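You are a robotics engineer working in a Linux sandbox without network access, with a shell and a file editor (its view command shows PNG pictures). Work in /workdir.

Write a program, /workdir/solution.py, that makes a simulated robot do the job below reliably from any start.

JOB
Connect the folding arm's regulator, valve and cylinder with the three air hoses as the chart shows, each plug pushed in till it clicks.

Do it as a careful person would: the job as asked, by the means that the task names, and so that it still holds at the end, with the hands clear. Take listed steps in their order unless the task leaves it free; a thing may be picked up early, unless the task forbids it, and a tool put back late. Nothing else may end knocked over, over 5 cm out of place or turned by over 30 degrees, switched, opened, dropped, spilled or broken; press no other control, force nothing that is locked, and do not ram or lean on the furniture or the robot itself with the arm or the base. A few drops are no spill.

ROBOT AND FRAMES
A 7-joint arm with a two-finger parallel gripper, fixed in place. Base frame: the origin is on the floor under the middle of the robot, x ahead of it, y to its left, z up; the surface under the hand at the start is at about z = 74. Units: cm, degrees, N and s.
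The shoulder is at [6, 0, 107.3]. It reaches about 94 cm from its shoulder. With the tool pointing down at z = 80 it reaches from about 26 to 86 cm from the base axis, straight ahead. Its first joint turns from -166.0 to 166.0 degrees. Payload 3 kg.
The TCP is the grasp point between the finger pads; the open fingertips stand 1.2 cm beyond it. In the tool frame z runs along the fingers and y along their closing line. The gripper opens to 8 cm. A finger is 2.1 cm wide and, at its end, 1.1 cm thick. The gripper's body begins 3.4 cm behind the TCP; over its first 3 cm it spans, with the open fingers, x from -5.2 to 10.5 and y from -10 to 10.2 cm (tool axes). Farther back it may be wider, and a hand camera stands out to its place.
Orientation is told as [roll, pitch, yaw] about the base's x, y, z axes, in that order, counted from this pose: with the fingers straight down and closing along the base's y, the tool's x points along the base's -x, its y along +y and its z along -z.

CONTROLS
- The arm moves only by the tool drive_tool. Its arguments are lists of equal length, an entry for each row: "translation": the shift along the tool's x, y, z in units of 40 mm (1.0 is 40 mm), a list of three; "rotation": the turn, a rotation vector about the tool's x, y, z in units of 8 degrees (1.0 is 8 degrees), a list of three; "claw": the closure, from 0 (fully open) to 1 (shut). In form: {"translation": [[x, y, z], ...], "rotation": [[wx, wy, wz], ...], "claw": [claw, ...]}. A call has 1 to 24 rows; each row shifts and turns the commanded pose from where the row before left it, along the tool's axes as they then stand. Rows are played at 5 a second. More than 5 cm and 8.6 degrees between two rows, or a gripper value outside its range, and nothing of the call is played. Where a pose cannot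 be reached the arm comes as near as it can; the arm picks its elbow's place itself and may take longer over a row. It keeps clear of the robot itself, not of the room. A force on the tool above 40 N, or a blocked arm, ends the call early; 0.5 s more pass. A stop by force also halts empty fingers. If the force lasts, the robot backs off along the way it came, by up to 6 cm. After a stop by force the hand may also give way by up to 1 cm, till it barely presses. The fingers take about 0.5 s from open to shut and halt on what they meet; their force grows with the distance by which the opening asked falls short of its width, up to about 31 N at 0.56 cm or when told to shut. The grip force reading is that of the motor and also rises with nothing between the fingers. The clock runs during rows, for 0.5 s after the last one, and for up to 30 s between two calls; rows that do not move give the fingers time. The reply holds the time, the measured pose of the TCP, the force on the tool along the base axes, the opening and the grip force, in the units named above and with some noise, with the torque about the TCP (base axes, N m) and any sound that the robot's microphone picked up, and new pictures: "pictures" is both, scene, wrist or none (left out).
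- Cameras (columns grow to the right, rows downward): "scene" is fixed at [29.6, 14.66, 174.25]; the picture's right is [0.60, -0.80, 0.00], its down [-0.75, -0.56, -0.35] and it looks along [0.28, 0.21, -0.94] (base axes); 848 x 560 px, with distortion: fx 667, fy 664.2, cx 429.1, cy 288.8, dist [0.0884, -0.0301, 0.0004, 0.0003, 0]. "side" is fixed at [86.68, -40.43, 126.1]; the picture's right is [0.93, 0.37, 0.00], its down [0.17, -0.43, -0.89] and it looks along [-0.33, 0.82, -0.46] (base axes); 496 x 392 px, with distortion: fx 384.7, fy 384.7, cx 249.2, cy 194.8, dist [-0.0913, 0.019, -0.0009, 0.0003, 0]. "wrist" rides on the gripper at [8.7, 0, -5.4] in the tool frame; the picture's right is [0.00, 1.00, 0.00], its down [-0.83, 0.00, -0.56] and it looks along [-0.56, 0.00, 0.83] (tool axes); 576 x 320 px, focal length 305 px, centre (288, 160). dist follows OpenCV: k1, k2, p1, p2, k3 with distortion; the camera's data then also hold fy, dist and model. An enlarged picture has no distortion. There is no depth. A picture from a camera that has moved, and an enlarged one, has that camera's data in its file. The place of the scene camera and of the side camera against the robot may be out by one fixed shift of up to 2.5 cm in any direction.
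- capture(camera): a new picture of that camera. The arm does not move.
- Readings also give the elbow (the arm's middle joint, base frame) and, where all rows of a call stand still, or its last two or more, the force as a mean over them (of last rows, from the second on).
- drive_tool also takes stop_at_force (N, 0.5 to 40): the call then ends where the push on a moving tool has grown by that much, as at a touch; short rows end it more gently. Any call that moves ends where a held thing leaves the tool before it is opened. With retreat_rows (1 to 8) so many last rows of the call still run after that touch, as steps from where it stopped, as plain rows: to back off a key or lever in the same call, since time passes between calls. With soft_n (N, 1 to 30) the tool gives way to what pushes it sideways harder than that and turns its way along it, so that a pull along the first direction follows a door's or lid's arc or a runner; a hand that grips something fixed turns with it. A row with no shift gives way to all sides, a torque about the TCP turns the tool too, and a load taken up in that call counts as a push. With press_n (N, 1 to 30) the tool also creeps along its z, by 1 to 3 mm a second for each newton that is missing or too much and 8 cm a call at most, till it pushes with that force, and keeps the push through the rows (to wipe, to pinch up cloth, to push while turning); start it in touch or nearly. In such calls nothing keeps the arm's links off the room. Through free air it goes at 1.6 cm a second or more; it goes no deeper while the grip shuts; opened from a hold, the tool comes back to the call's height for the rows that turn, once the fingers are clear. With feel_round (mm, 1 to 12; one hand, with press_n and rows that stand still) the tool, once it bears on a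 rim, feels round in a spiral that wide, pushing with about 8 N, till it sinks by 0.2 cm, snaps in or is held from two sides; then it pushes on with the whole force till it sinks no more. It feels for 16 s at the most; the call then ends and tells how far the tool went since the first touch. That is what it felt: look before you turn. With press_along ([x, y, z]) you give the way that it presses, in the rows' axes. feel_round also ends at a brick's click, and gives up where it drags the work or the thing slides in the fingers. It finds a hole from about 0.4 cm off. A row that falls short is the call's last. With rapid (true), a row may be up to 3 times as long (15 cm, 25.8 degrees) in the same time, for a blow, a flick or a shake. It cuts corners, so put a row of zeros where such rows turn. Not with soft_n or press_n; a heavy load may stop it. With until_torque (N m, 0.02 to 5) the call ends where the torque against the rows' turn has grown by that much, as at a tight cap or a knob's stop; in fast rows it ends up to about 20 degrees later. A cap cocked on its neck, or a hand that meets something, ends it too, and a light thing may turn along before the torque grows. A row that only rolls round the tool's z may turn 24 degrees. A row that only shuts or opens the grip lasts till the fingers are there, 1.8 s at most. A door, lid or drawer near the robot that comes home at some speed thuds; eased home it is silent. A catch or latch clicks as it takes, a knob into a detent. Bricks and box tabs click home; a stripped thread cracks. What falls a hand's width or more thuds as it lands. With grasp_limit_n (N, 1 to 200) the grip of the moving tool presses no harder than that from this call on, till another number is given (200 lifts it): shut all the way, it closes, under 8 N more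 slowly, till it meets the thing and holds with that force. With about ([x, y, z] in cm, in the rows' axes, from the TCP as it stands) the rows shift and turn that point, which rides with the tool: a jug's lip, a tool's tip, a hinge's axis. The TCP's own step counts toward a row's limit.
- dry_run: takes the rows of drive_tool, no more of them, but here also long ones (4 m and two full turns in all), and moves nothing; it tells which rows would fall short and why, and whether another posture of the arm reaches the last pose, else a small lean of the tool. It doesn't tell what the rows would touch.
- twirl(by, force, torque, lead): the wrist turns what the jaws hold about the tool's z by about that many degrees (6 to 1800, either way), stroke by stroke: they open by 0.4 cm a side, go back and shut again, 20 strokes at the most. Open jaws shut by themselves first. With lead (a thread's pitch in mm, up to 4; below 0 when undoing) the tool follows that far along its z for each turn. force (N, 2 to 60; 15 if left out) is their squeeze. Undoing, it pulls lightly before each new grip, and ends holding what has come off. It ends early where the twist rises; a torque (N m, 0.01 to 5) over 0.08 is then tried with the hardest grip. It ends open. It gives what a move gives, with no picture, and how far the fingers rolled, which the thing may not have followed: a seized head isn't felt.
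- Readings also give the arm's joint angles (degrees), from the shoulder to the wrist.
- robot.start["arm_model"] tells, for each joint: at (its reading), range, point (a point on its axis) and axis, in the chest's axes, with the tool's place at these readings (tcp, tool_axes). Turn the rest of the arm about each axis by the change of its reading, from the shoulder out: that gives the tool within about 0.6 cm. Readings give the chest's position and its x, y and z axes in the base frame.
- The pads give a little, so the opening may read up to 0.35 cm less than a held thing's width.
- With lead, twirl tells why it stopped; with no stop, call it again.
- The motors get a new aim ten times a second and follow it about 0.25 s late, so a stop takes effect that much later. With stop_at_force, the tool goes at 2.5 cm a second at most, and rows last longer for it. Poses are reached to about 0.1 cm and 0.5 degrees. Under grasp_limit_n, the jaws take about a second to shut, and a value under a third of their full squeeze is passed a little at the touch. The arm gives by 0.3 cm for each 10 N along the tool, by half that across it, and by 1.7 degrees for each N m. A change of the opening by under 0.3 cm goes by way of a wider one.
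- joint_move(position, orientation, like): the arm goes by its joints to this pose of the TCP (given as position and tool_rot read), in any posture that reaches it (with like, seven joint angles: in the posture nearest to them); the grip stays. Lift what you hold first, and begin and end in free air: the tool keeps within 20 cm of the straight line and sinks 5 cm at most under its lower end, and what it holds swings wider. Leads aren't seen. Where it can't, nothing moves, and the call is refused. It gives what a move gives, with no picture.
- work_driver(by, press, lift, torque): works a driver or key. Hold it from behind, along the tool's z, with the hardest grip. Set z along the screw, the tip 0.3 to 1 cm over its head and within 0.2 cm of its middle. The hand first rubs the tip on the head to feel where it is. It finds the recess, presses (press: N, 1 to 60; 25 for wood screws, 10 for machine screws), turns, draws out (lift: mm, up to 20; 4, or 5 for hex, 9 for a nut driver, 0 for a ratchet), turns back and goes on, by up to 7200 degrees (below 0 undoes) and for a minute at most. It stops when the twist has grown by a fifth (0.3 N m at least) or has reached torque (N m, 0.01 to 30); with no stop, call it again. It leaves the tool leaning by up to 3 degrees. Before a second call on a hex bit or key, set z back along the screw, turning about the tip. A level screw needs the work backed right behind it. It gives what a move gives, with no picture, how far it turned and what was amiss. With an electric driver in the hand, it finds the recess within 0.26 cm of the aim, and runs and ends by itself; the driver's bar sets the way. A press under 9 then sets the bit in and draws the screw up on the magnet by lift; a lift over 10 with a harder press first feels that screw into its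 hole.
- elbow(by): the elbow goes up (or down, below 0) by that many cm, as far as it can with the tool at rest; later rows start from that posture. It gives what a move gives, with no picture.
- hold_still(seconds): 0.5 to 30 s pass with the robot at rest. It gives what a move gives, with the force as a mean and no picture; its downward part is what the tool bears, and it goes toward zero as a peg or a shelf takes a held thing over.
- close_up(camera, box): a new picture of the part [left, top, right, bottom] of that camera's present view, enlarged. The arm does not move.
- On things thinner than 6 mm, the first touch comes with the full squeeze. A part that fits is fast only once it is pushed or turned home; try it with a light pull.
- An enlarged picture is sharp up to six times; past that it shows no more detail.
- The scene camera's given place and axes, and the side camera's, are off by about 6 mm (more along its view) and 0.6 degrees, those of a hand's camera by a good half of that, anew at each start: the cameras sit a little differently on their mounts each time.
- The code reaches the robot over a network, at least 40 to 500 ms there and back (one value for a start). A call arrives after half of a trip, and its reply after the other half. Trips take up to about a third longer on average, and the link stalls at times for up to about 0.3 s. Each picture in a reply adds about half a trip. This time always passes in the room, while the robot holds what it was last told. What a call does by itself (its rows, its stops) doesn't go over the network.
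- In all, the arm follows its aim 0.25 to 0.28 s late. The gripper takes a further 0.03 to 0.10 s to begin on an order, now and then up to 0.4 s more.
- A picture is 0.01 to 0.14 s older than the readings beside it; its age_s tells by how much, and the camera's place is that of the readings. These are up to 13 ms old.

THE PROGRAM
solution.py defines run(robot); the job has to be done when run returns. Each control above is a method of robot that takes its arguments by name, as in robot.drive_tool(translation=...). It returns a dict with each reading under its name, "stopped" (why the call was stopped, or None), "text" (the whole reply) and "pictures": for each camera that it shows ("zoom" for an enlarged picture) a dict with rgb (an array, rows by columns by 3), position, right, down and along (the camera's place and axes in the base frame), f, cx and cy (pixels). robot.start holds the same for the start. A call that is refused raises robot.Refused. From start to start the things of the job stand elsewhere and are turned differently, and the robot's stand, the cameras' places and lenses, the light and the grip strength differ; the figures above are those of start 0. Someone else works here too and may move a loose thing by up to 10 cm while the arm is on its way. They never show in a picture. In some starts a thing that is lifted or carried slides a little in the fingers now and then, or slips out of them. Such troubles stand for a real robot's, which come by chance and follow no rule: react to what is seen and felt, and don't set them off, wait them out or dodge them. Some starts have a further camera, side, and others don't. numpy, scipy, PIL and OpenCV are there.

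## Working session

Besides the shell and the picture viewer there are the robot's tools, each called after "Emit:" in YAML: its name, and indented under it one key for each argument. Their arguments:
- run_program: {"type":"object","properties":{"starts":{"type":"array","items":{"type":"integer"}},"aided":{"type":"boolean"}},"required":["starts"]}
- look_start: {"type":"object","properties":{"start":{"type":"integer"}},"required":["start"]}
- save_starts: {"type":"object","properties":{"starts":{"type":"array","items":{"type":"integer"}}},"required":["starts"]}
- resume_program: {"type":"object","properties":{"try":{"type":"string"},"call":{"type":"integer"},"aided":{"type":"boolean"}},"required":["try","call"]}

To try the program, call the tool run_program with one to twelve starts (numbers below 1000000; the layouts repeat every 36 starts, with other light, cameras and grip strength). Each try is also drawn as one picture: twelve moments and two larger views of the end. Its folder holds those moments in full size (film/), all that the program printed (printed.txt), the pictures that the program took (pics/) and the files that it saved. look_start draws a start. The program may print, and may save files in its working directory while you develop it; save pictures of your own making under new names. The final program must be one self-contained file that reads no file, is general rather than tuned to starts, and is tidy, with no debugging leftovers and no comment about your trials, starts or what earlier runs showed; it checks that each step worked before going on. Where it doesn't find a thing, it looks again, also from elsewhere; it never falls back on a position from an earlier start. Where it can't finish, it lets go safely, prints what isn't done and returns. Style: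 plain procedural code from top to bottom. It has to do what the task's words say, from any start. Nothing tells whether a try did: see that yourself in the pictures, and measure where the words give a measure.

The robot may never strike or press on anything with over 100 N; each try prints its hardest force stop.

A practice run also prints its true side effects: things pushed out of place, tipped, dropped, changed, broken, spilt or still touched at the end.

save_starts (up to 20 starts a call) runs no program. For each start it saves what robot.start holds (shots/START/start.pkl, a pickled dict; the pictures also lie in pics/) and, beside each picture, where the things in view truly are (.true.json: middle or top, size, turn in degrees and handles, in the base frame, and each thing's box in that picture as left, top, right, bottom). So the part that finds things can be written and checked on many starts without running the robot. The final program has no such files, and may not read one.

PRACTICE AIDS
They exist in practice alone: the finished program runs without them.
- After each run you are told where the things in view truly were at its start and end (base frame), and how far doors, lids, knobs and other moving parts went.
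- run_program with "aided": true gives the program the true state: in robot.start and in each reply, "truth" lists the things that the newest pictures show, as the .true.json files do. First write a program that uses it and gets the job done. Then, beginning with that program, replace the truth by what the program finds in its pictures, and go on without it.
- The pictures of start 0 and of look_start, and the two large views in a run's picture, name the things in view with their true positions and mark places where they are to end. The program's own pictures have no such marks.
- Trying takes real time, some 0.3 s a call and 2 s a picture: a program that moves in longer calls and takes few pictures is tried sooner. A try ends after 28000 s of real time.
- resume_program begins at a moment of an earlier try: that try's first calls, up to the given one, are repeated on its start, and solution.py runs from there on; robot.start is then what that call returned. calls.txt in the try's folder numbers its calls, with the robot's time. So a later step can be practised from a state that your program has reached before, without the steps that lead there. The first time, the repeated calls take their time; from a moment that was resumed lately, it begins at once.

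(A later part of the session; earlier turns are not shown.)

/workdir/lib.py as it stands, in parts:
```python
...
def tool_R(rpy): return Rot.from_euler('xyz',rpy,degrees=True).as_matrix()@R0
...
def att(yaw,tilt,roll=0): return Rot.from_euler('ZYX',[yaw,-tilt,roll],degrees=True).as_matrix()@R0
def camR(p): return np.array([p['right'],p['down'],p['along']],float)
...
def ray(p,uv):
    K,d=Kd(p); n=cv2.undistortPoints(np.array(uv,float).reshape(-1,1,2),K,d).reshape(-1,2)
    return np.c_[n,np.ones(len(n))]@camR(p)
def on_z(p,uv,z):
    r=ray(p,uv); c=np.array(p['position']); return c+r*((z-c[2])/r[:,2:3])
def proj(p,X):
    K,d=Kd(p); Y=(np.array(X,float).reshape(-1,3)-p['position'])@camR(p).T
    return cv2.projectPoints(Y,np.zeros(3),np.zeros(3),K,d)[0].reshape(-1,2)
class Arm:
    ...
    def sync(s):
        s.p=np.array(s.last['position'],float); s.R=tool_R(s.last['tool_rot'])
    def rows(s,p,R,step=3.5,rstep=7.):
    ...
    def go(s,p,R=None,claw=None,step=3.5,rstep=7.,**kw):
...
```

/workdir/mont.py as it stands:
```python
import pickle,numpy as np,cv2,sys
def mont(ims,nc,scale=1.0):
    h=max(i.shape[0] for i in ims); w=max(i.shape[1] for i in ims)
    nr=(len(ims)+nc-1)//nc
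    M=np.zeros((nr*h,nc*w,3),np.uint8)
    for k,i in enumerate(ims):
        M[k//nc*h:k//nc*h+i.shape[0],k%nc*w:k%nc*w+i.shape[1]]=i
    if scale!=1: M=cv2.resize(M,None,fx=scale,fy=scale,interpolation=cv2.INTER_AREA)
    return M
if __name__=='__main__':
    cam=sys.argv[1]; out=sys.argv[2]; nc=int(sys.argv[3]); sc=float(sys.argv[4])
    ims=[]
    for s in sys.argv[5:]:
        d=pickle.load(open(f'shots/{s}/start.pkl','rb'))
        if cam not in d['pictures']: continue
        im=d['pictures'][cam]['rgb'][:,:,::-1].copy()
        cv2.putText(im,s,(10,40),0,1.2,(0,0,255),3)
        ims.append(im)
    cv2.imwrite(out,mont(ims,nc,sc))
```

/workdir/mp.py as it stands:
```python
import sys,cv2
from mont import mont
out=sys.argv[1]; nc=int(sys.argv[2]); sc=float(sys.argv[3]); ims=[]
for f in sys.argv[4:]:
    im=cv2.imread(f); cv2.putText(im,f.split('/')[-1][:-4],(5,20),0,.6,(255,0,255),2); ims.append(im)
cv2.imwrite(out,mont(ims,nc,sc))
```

View /workdir/v/a.png

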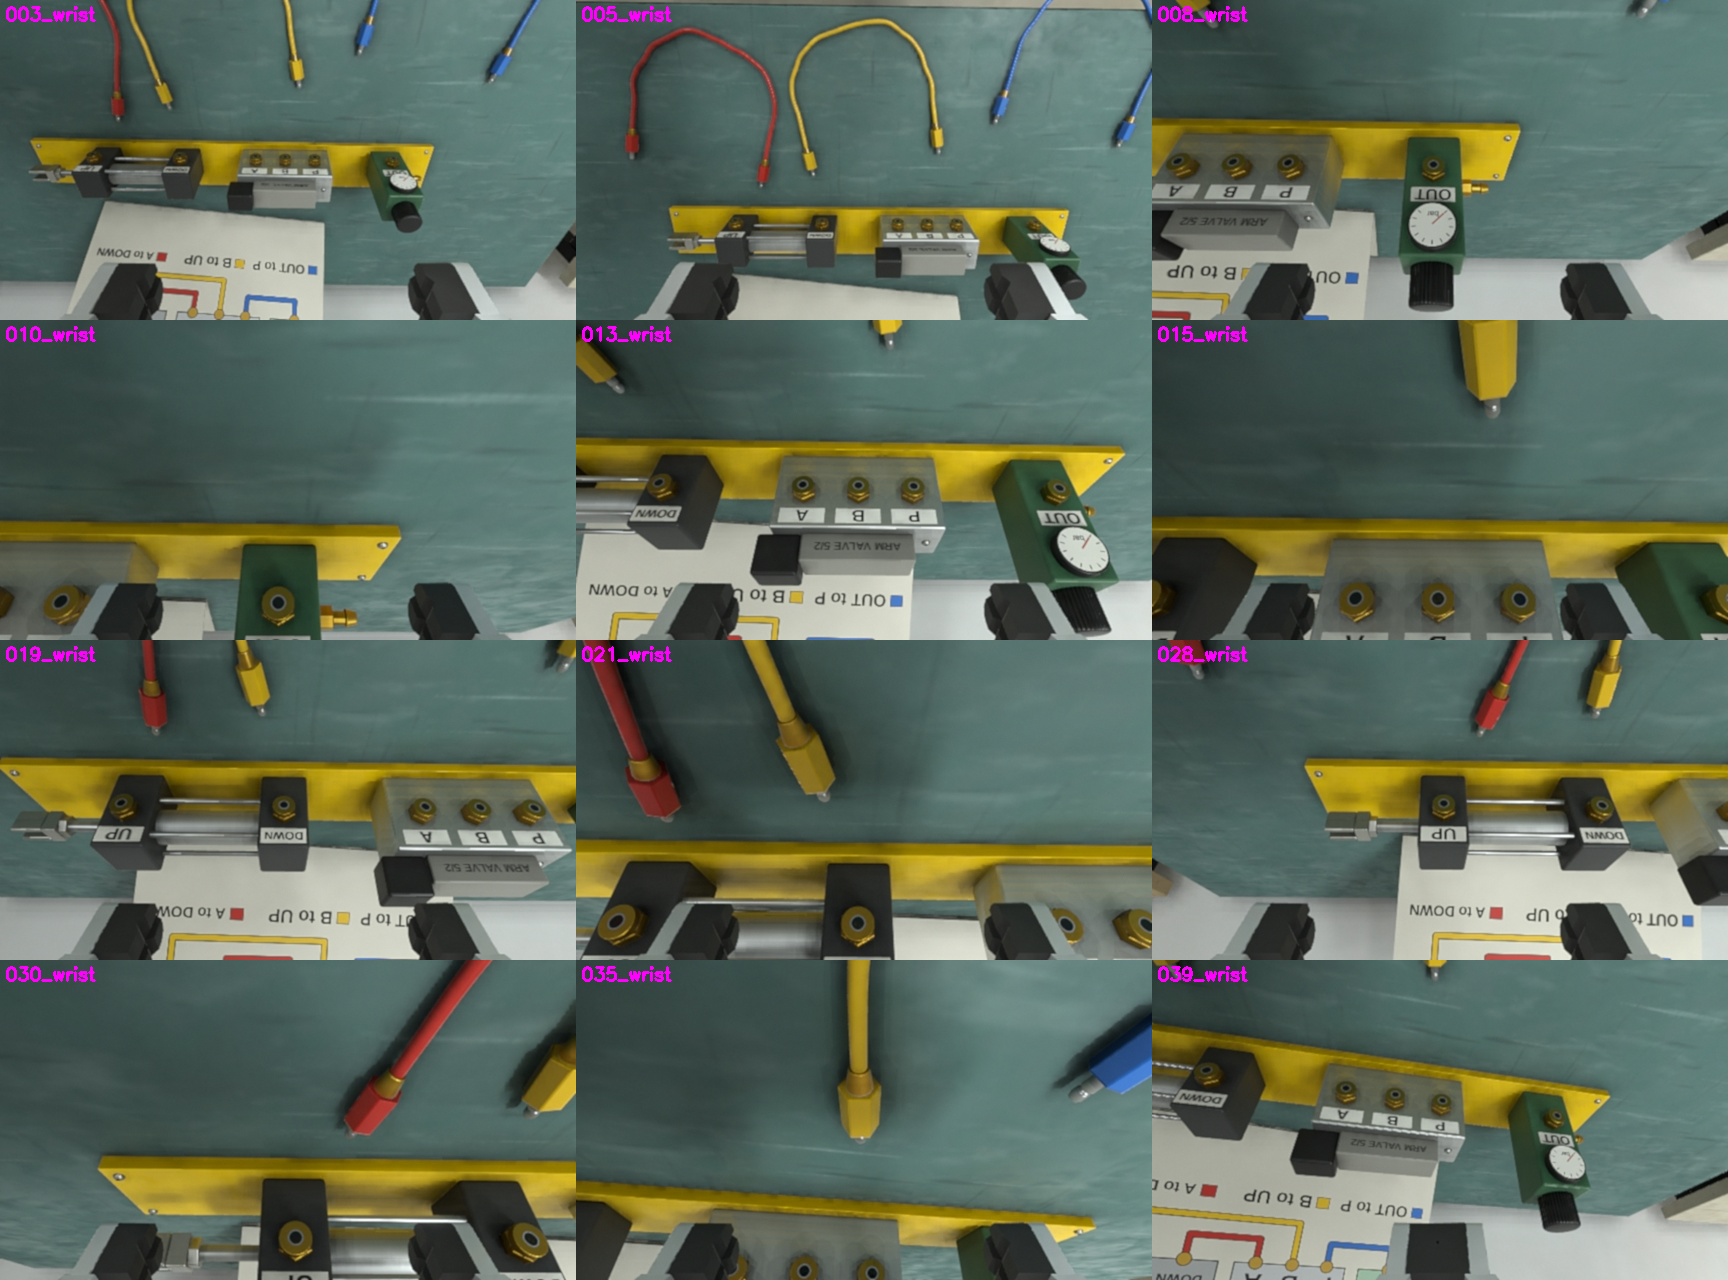

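View /workdir/v/b.png

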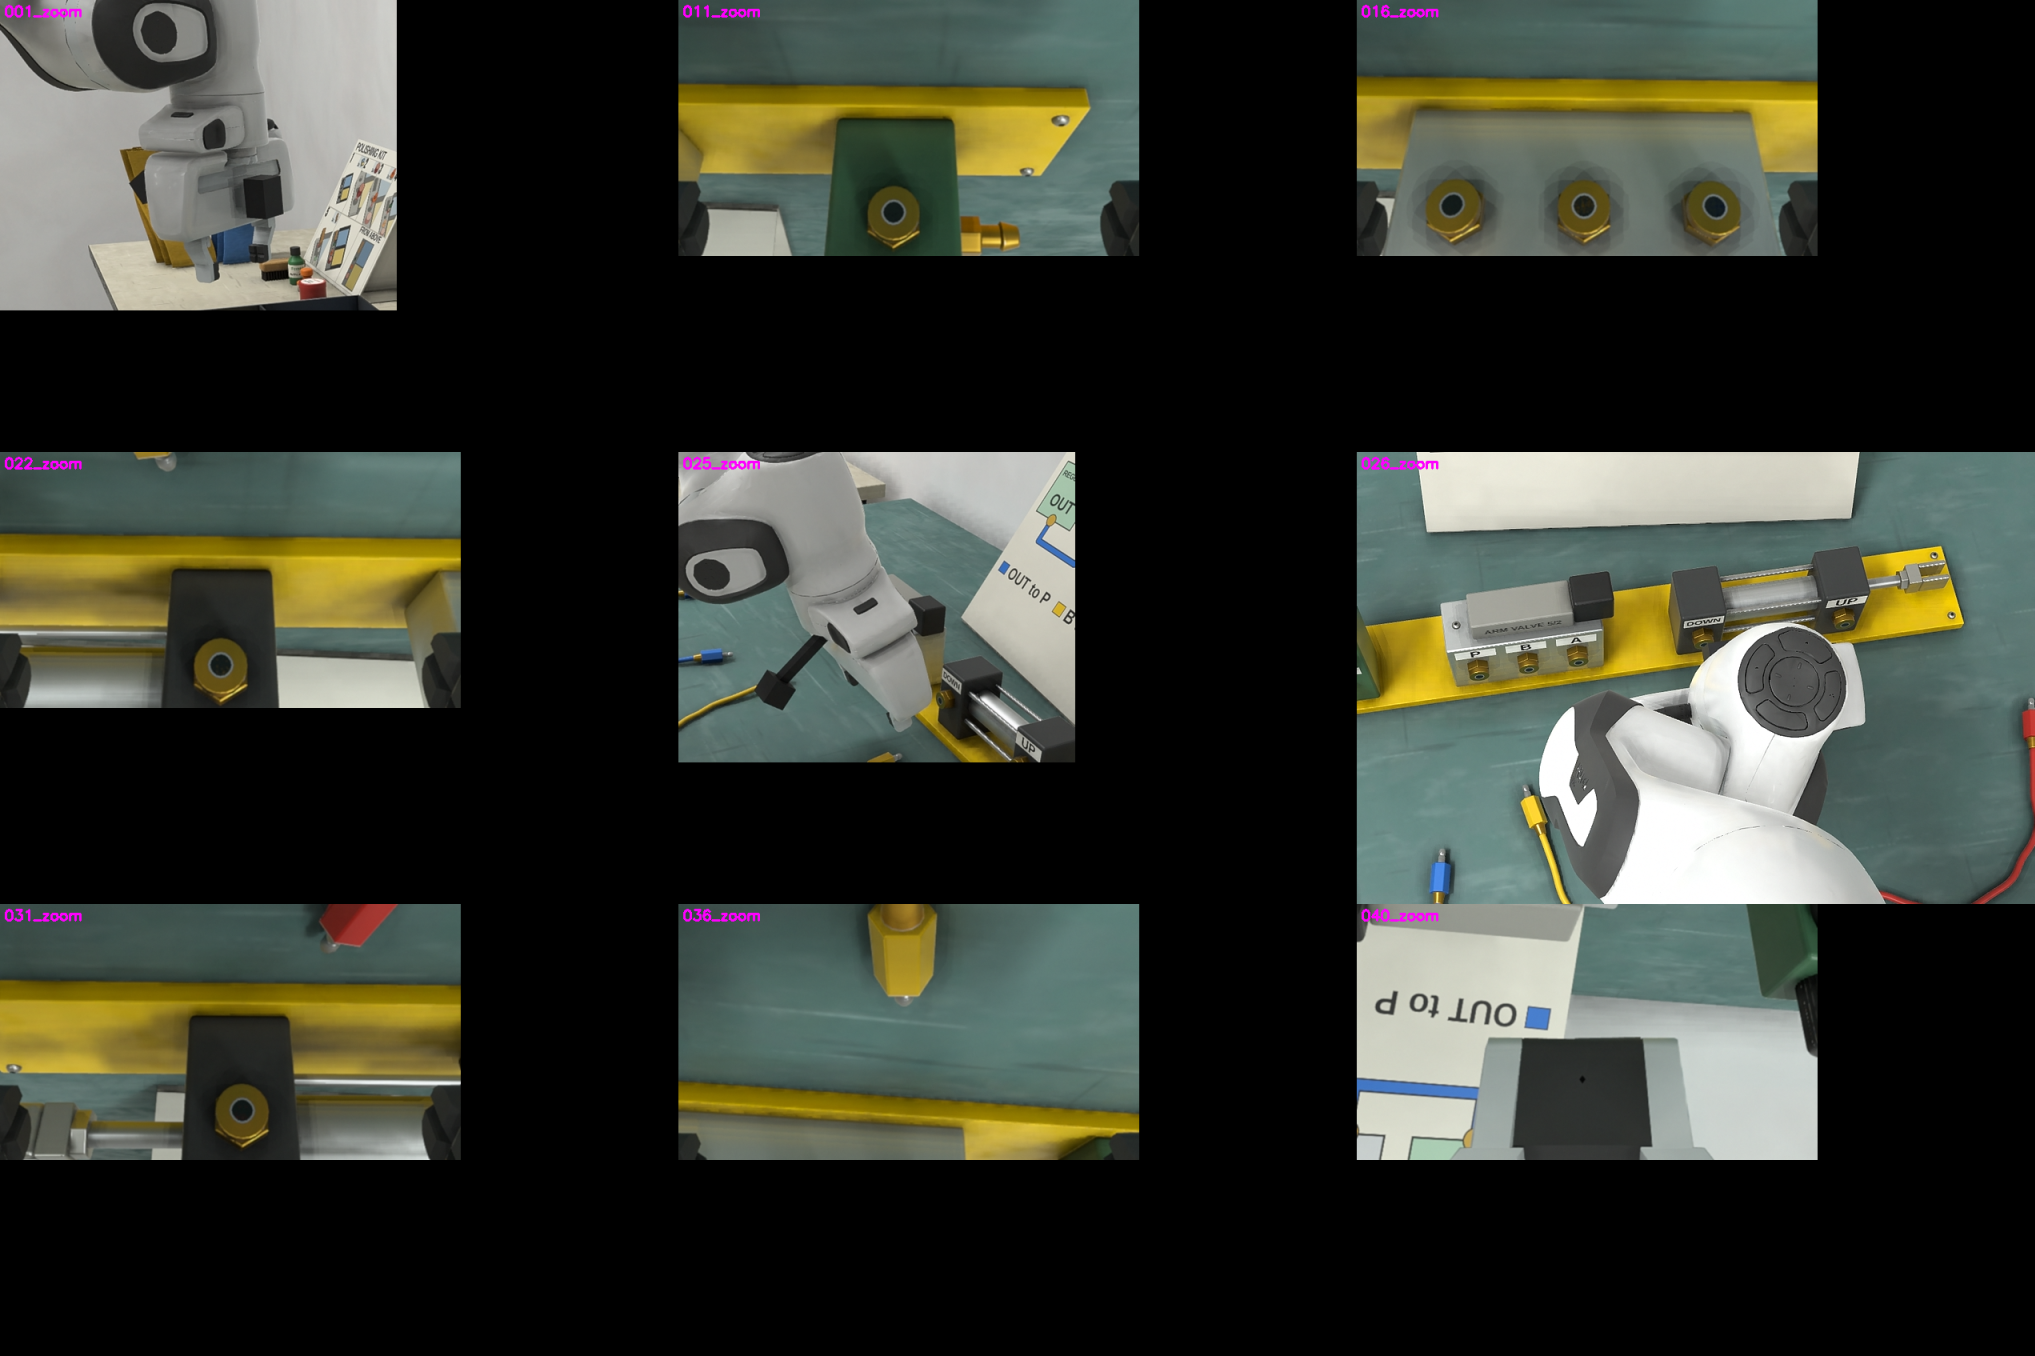

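```bash
cd /workdir; cat > tri.py <<'E'
from lib import *
import pickle,sys
from scipy.optimize import least_squares
from mont import mont
log=pickle.load(open('runs/004_start0/log.pkl','rb'))
pics=[(t,list(r['pictures'].values())[0]) for t,r in log]
for t,r in log:
    if 'arm' in r:
        p=r['pictures']['wrist']; R=tool_R(r['arm']['tool_rot'])
        print(t,(R.T@(p['position']-r['arm']['position'])).round(2),(camR(p)@R).round(3).tolist())
d=dict(pics)
def tri(obs):
    A=np.zeros((3,3));b=np.zeros(3)
    for p,uv in obs:
        r=ray(p,uv)[0]; r/=np.linalg.norm(r); M=np.eye(3)-np.outer(r,r); A+=M; b+=M@p['position']
    return np.linalg.solve(A,b)
P={'OUT':tri([(d['OUThi'],(281,165)),(d['OUTlo'],(278,283)),(d['Bhi'],(483,169))]),
'P':tri([(d['Bhi'],(337,166)),(d['Blo'],(368,279)),(d['OUThi'],(137,162))]),
'B':tri([(d['Bhi'],(282,165)),(d['Blo'],(285,279)),(d['OUThi'],(84,161))]),
'A':tri([(d['Bhi'],(227,165)),(d['Blo'],(202,278)),(d['DOWNhi'],(425,166))]),
'DOWN':tri([(d['DOWNhi'],(283,165)),(d['DOWNlo'],(281,283)),(d['Bhi'],(83,163))]),
'UP':tri([(d['UPhi'],(291,164)),(d['UPlo'],(142,277)),(d['DOWNhi'],(119,163))])}
for k,v in P.items(): print(k,v.round(2))
u=P['UP']-P['OUT']; u[2]=0; u/=np.linalg.norm(u); f=np.array([-u[1],u[0],0]); print(np.degrees(np.arctan2(f[1],f[0])))
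for k,v in P.items(): print(k,((v-P['B'])@u).round(2),((v-P['B'])@f).round(2))
ims=[]
for t,p in pics:
    for k,v in P.items():
        uv=proj(p,v)[0]
        if not(5<uv[0]<570 and 5<uv[1]<315): continue
        g=np.arange(-40,41)*0.04
        X=v+g[None,:,None]*u-g[:,None,None]*np.array([0,0,1.])
        m=proj(p,X).reshape(81,81,2).astype(np.float32)
        im=cv2.remap(p['rgb'],m[...,0],m[...,1],cv2.INTER_CUBIC)[:,:,::-1]
        im=cv2.resize(im,None,fx=2,fy=2); cv2.putText(im,t+k,(0,12),0,.4,(255,255,255)); ims.append(im)
cv2.imwrite('v/a.png',mont(ims,10))
E
python3 tri.py
```

```text
over [ 8.7  -0.06 -5.31] [[-0.003, 1.0, 0.002], [-0.828, -0.001, -0.562], [-0.562, -0.003, 0.828]]
over2 [ 8.69 -0.08 -5.28] [[-0.001, 1.0, 0.002], [-0.828, 0.0, -0.561], [-0.561, -0.002, 0.828]]
OUThi [ 8.72 -0.01 -5.32] [[0.002, 1.0, -0.001], [-0.828, 0.001, -0.561], [-0.561, 0.002, 0.828]]
OUTlo [ 8.71 -0.07 -5.35] [[0.0, 1.0, 0.001], [-0.828, 0.0, -0.561], [-0.561, -0.001, 0.828]]
Bhi [ 8.72 -0.1  -5.36] [[-0.001, 1.0, 0.002], [-0.827, 0.001, -0.562], [-0.562, -0.002, 0.827]]
Blo [ 8.73 -0.05 -5.33] [[0.002, 1.0, 0.002], [-0.828, 0.002, -0.56], [-0.56, -0.001, 0.828]]
DOWNhi [ 8.72 -0.14 -5.37] [[0.0, 1.0, 0.003], [-0.827, 0.002, -0.562], [-0.561, -0.002, 0.827]]
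DOWNlo [ 8.69 -0.06 -5.33] [[0.0, 1.0, 0.001], [-0.828, 0.001, -0.561], [-0.561, -0.0, 0.828]]
UPhi [ 8.7  -0.02 -5.37] [[0.0, 1.0, 0.003], [-0.828, 0.002, -0.561], [-0.561, -0.002, 0.828]]
UPlo [ 8.72 -0.04 -5.27] [[0.001, 1.0, 0.0], [-0.828, 0.001, -0.561], [-0.561, 0.0, 0.828]]
plug [ 8.71 -0.01 -5.32] [[0.001, 1.0, 0.001], [-0.827, 0.001, -0.562], [-0.562, -0.0, 0.827]]
shut [ 8.7  -0.01 -5.32] [[0.0, 1.0, 0.0], [-0.828, 0.0, -0.561], [-0.561, 0.0, 0.828]]
OUT [48.75 59.78 79.61]
P [57.15 51.22 79.59]
B [60.43 48.11 79.51]
A [63.54 44.8  79.63]
DOWN [71.64 36.61 79.67]
UP [79.44 23.81 81.37]
40.47301589993957
OUT -16.46 -1.31
P -4.5 -0.48
B 0.0 0.0
A 4.54 0.22
DOWN 16.02 1.07
UP 30.82 -1.31
```

View /workdir/v/a.png

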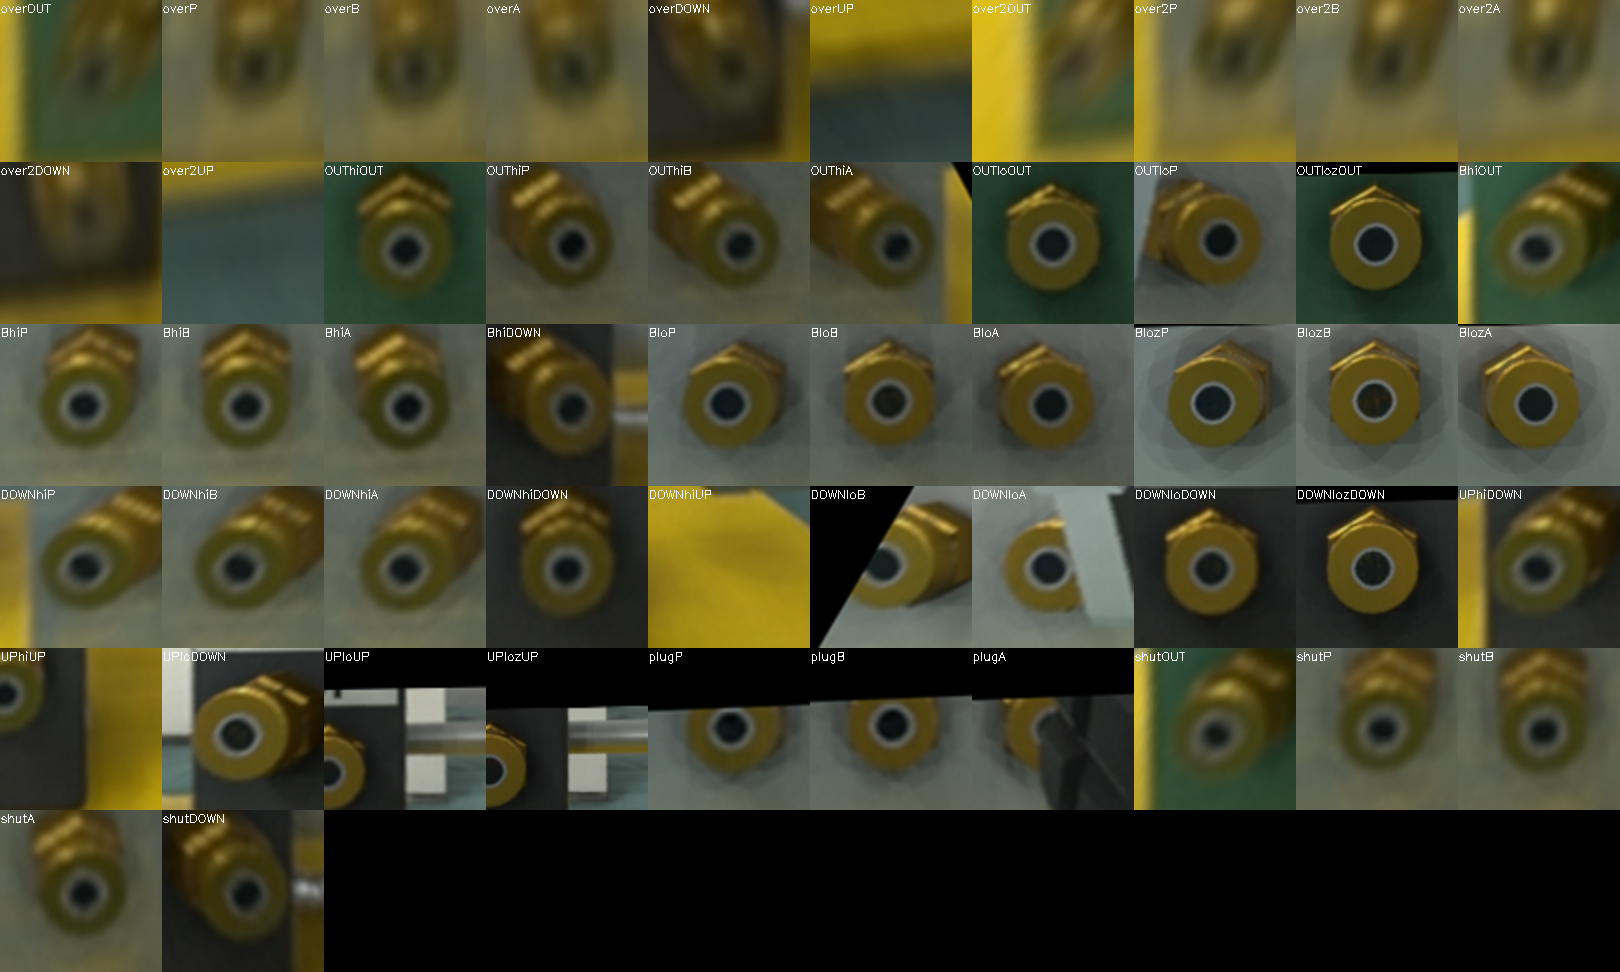

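```bash
cd /workdir; cat lib.py > solution.py; cat >> solution.py <<'E'
import pickle
def run(robot):
    A=Arm(robot); log=[]
    def settle():
        A.last=robot.hold_still(seconds=0.6)
    def shot(tag,zoom=None,cam='wrist'):
        settle()
        r=robot.capture(camera=cam); r['arm']=A.last; log.append((tag,r))
        print(tag,A.p.round(2),A.last['position'],A.last['tool_rot'],A.last['joint angles'],A.last['stopped'])
        for b in zoom or []:
            z=robot.close_up(camera=cam,box=b); z['arm']=A.last; log.append((tag+'z',z))
    def zoomat(tag,cam,X,w):
        settle()
        r=robot.capture(camera=cam)
        u,v=proj(r['pictures'][cam],X)[0]
        h=w*r['pictures'][cam]['rgb'].shape[0]/r['pictures'][cam]['rgb'].shape[1]
        z=robot.close_up(camera=cam,box=[int(u-w),int(v-h),int(u+w),int(v+h)]); z['arm']=A.last; log.append((tag,z))
        print(tag,A.p.round(2),A.last['position'],A.last['tool_rot'],A.last['joint angles'],A.last['stopped'])
    C=np.array([86.68,-40.43,126.1]); P=np.array([68,3,108.])
    d=C-(P+[0,0,4]); d/=np.linalg.norm(d)
    y=-d; z=np.array([0,0,-1.]); z-=y*(y@z); z/=np.linalg.norm(z); R=np.c_[np.cross(y,z),y,z]
    A.go([50,25,108],att(20,0)); A.go(P,R,claw=0.8)
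    zoomat('prof','side',P+R@[2,0,-5],90); zoomat('prof2','side',P+R@[-1,0,-3],50); zoomat('prof3','side',P+R@[8,0,-5],45)
    x=-d; z=np.array([0,0,-1.]); z-=x*(x@z); z/=np.linalg.norm(z); R=np.c_[x,np.cross(z,x),z]
    A.go(P,R)
    zoomat('front','side',P+R@[0,0,-5],100); zoomat('front2','side',P+R@[0,0,-2],50)
    A.go([50,25,108],att(20,0),claw=0)
    yaw=44.5; f=np.array([np.cos(np.radians(yaw)),np.sin(np.radians(yaw)),0]); l=np.array([-f[1],f[0],0])
    OUT=np.array([48.75,59.78,79.6])
    A.go(OUT-f*12+[0,0,25],att(yaw,0))
    for i,(yw,t,dist,h) in enumerate([(0,15,14,14),(-45,15,12,12),(-75,20,11,7),(-90,25,11,6)]):
        g=np.array([np.cos(np.radians(yaw+yw)),np.sin(np.radians(yaw+yw)),0])
        A.go(OUT-g*dist+[0,0,h],att(yaw+yw,t)); shot('reg%d'%i)
    A.go(A.p+[0,0,20]); A.go([45,40,100],att(45,0))
    pl=np.array([51.1,41.2,74.7])
    for i,(yw,t) in enumerate([(56,-34),(-34,0)]):
        R=att(yw,t); cam=pl-R@np.array([-.561,0,.828])*16
        A.go(cam-R@np.array([8.7,0,-5.33]),R); zoomat('plug%d'%i,'wrist',pl,96)
    A.go(A.p+[0,0,15])
    pickle.dump(log,open('log.pkl','wb'))
E
```

```text
(no output)
```

Emit:
run_program:
  starts: [0]

```text
start 0: the program ran to its end; ended at 48 s after 43 calls; force stops 1, the hardest at 54 N; side effects: none; picture: runs/005_start0/film.png
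truly, at the start (base frame, cm): blue air hose middle [25.8, 45.5, 74.3]; blue hose plug middle [30.0, 60.5, 74.7], turned -55.0 degrees; blue hose plug middle [41.3, 44.0, 74.7], turned -55.0 degrees; red air hose middle [69.4, 11.5, 74.4]; red hose plug middle [74.5, 26.2, 74.7], turned -59.0 degrees; red hose plug middle [84.9, 9.1, 74.7], turned -59.0 degrees; yellow air hose middle [52.8, 25.6, 74.4]; yellow hose plug middle [51.1, 41.2, 74.7], turned -34.0 degrees; yellow hose plug middle [67.7, 30.1, 74.7], turned -34.0 degrees
truly, at the end (base frame, cm): blue air hose middle [25.8, 45.5, 74.3]; blue hose plug middle [30.0, 60.5, 74.7], turned -55.0 degrees; blue hose plug middle [41.3, 44.0, 74.7], turned -55.0 degrees; red air hose middle [69.4, 11.5, 74.4]; red hose plug middle [74.5, 26.2, 74.7], turned -59.0 degrees; red hose plug middle [84.9, 9.1, 74.7], turned -59.0 degrees; yellow air hose middle [52.8, 25.6, 74.4]; yellow hose plug middle [51.1, 41.2, 74.7], turned -34.0 degrees; yellow hose plug middle [67.7, 30.1, 74.7], turned -34.0 degrees; hose chart middle [88.6, 56.8, 87.3], turned -52.0 degrees
prof [ 68.   3. 108.] [67.98, 2.94, 108.15] [-16.8, 0.1, 23.2] [39.8, 11.5, -35.4, 106.8, -10.9, 59.1, -12.7] None
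prof2 [ 68.   3. 108.] [67.98, 2.94, 108.15] [-16.8, 0.1, 23.2] [39.8, 11.5, -35.4, 106.8, -10.9, 59.1, -12.7] None
prof3 [ 68.   3. 108.] [67.98, 2.94, 108.15] [-16.8, 0.1, 23.2] [39.8, 11.5, -35.4, 106.8, -10.9, 59.1, -12.8] None
front [ 68.   3. 108.] [68.04, 2.95, 107.94] [0.1, -16.7, -66.5] [45.9, 12.7, -42.1, 107.1, -8.6, 58.2, 75.6] None
front2 [ 68.   3. 108.] [68.04, 2.95, 107.94] [0.1, -16.7, -66.5] [45.9, 12.7, -42.1, 107.1, -8.6, 58.2, 75.6] None
reg0 [38.76 49.97 93.6 ] [38.82, 49.85, 93.57] [0.1, -15.1, 44.5] [77.1, 14.4, -20.0, 127.6, 3.4, 24.2, 11.0] None
reg1 [36.75 59.88 91.6 ] [36.69, 60.08, 91.41] [0.1, -14.9, -0.3] [92.4, 33.3, -30.3, 103.4, 3.6, 41.2, 65.0] None
reg2 [39.27 65.36 86.6 ] [39.16, 65.27, 86.54] [0.1, -19.9, -30.4] [91.0, 53.9, -33.6, 77.1, 8.1, 57.7, 94.7] None
reg3 [41.04 67.63 85.6 ] [40.97, 67.67, 85.6] [0.0, -25.1, -45.5] [84.0, 69.4, -34.7, 47.9, 9.4, 77.6, 109.9] None
plug0 [52.87 44.27 79.36] [52.86, 44.29, 79.41] [-0.3, 31.7, 55.0] [57.9, 61.0, -20.4, 65.4, 11.0, 87.3, -16.1] None
plug1 [50.87 41.35 82.62] [50.93, 41.31, 82.73] [0.0, 0.3, -33.9] [78.0, 38.3, -36.6, 111.9, 34.7, 41.2, 54.1] None
```

```bash
cd /workdir; cat runs/005_start0/calls.txt | tr '\n' ';'; python3 mp.py v/a.png 3 1.2 $(ls runs/005_start0/pics/*zoom.png | head -5); python3 mp.py v/b.png 3 1.1 $(ls runs/005_start0/pics/*wrist.png | tail -n +2)  $(ls runs/005_start0/pics/*zoom.png | tail -2)
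```

```text
1 2.9 s drive_tool;2 5.3 s drive_tool;3 6.5 s hold_still;4 6.6 s capture;5 6.7 s close_up;6 8.0 s hold_still;7 8.0 s capture;8 8.2 s close_up;9 9.4 s hold_still;10 9.5 s capture;11 9.6 s close_up;12 12.8 s drive_tool;13 14.0 s hold_still;14 14.1 s capture;15 14.2 s close_up;16 15.5 s hold_still;17 15.5 s capture;18 15.7 s close_up;19 18.9 s drive_tool;20 21.3 s drive_tool;21 22.7 s drive_tool;22 23.9 s hold_still;23 23.9 s capture;24 26.0 s drive_tool;25 27.2 s hold_still;26 27.2 s capture;27 28.9 s drive_tool;28 30.1 s hold_still;29 30.1 s capture;30 31.4 s drive_tool;31 32.6 s hold_still;32 32.6 s capture;33 34.5 s drive_tool;34 38.2 s drive_tool;35 40.2 s drive_tool;36 41.4 s hold_still;37 41.5 s capture;38 41.6 s close_up;39 45.2 s drive_tool;40 46.3 s hold_still;41 46.4 s capture;42 46.5 s close_up;43 48.2 s drive_tool;
```

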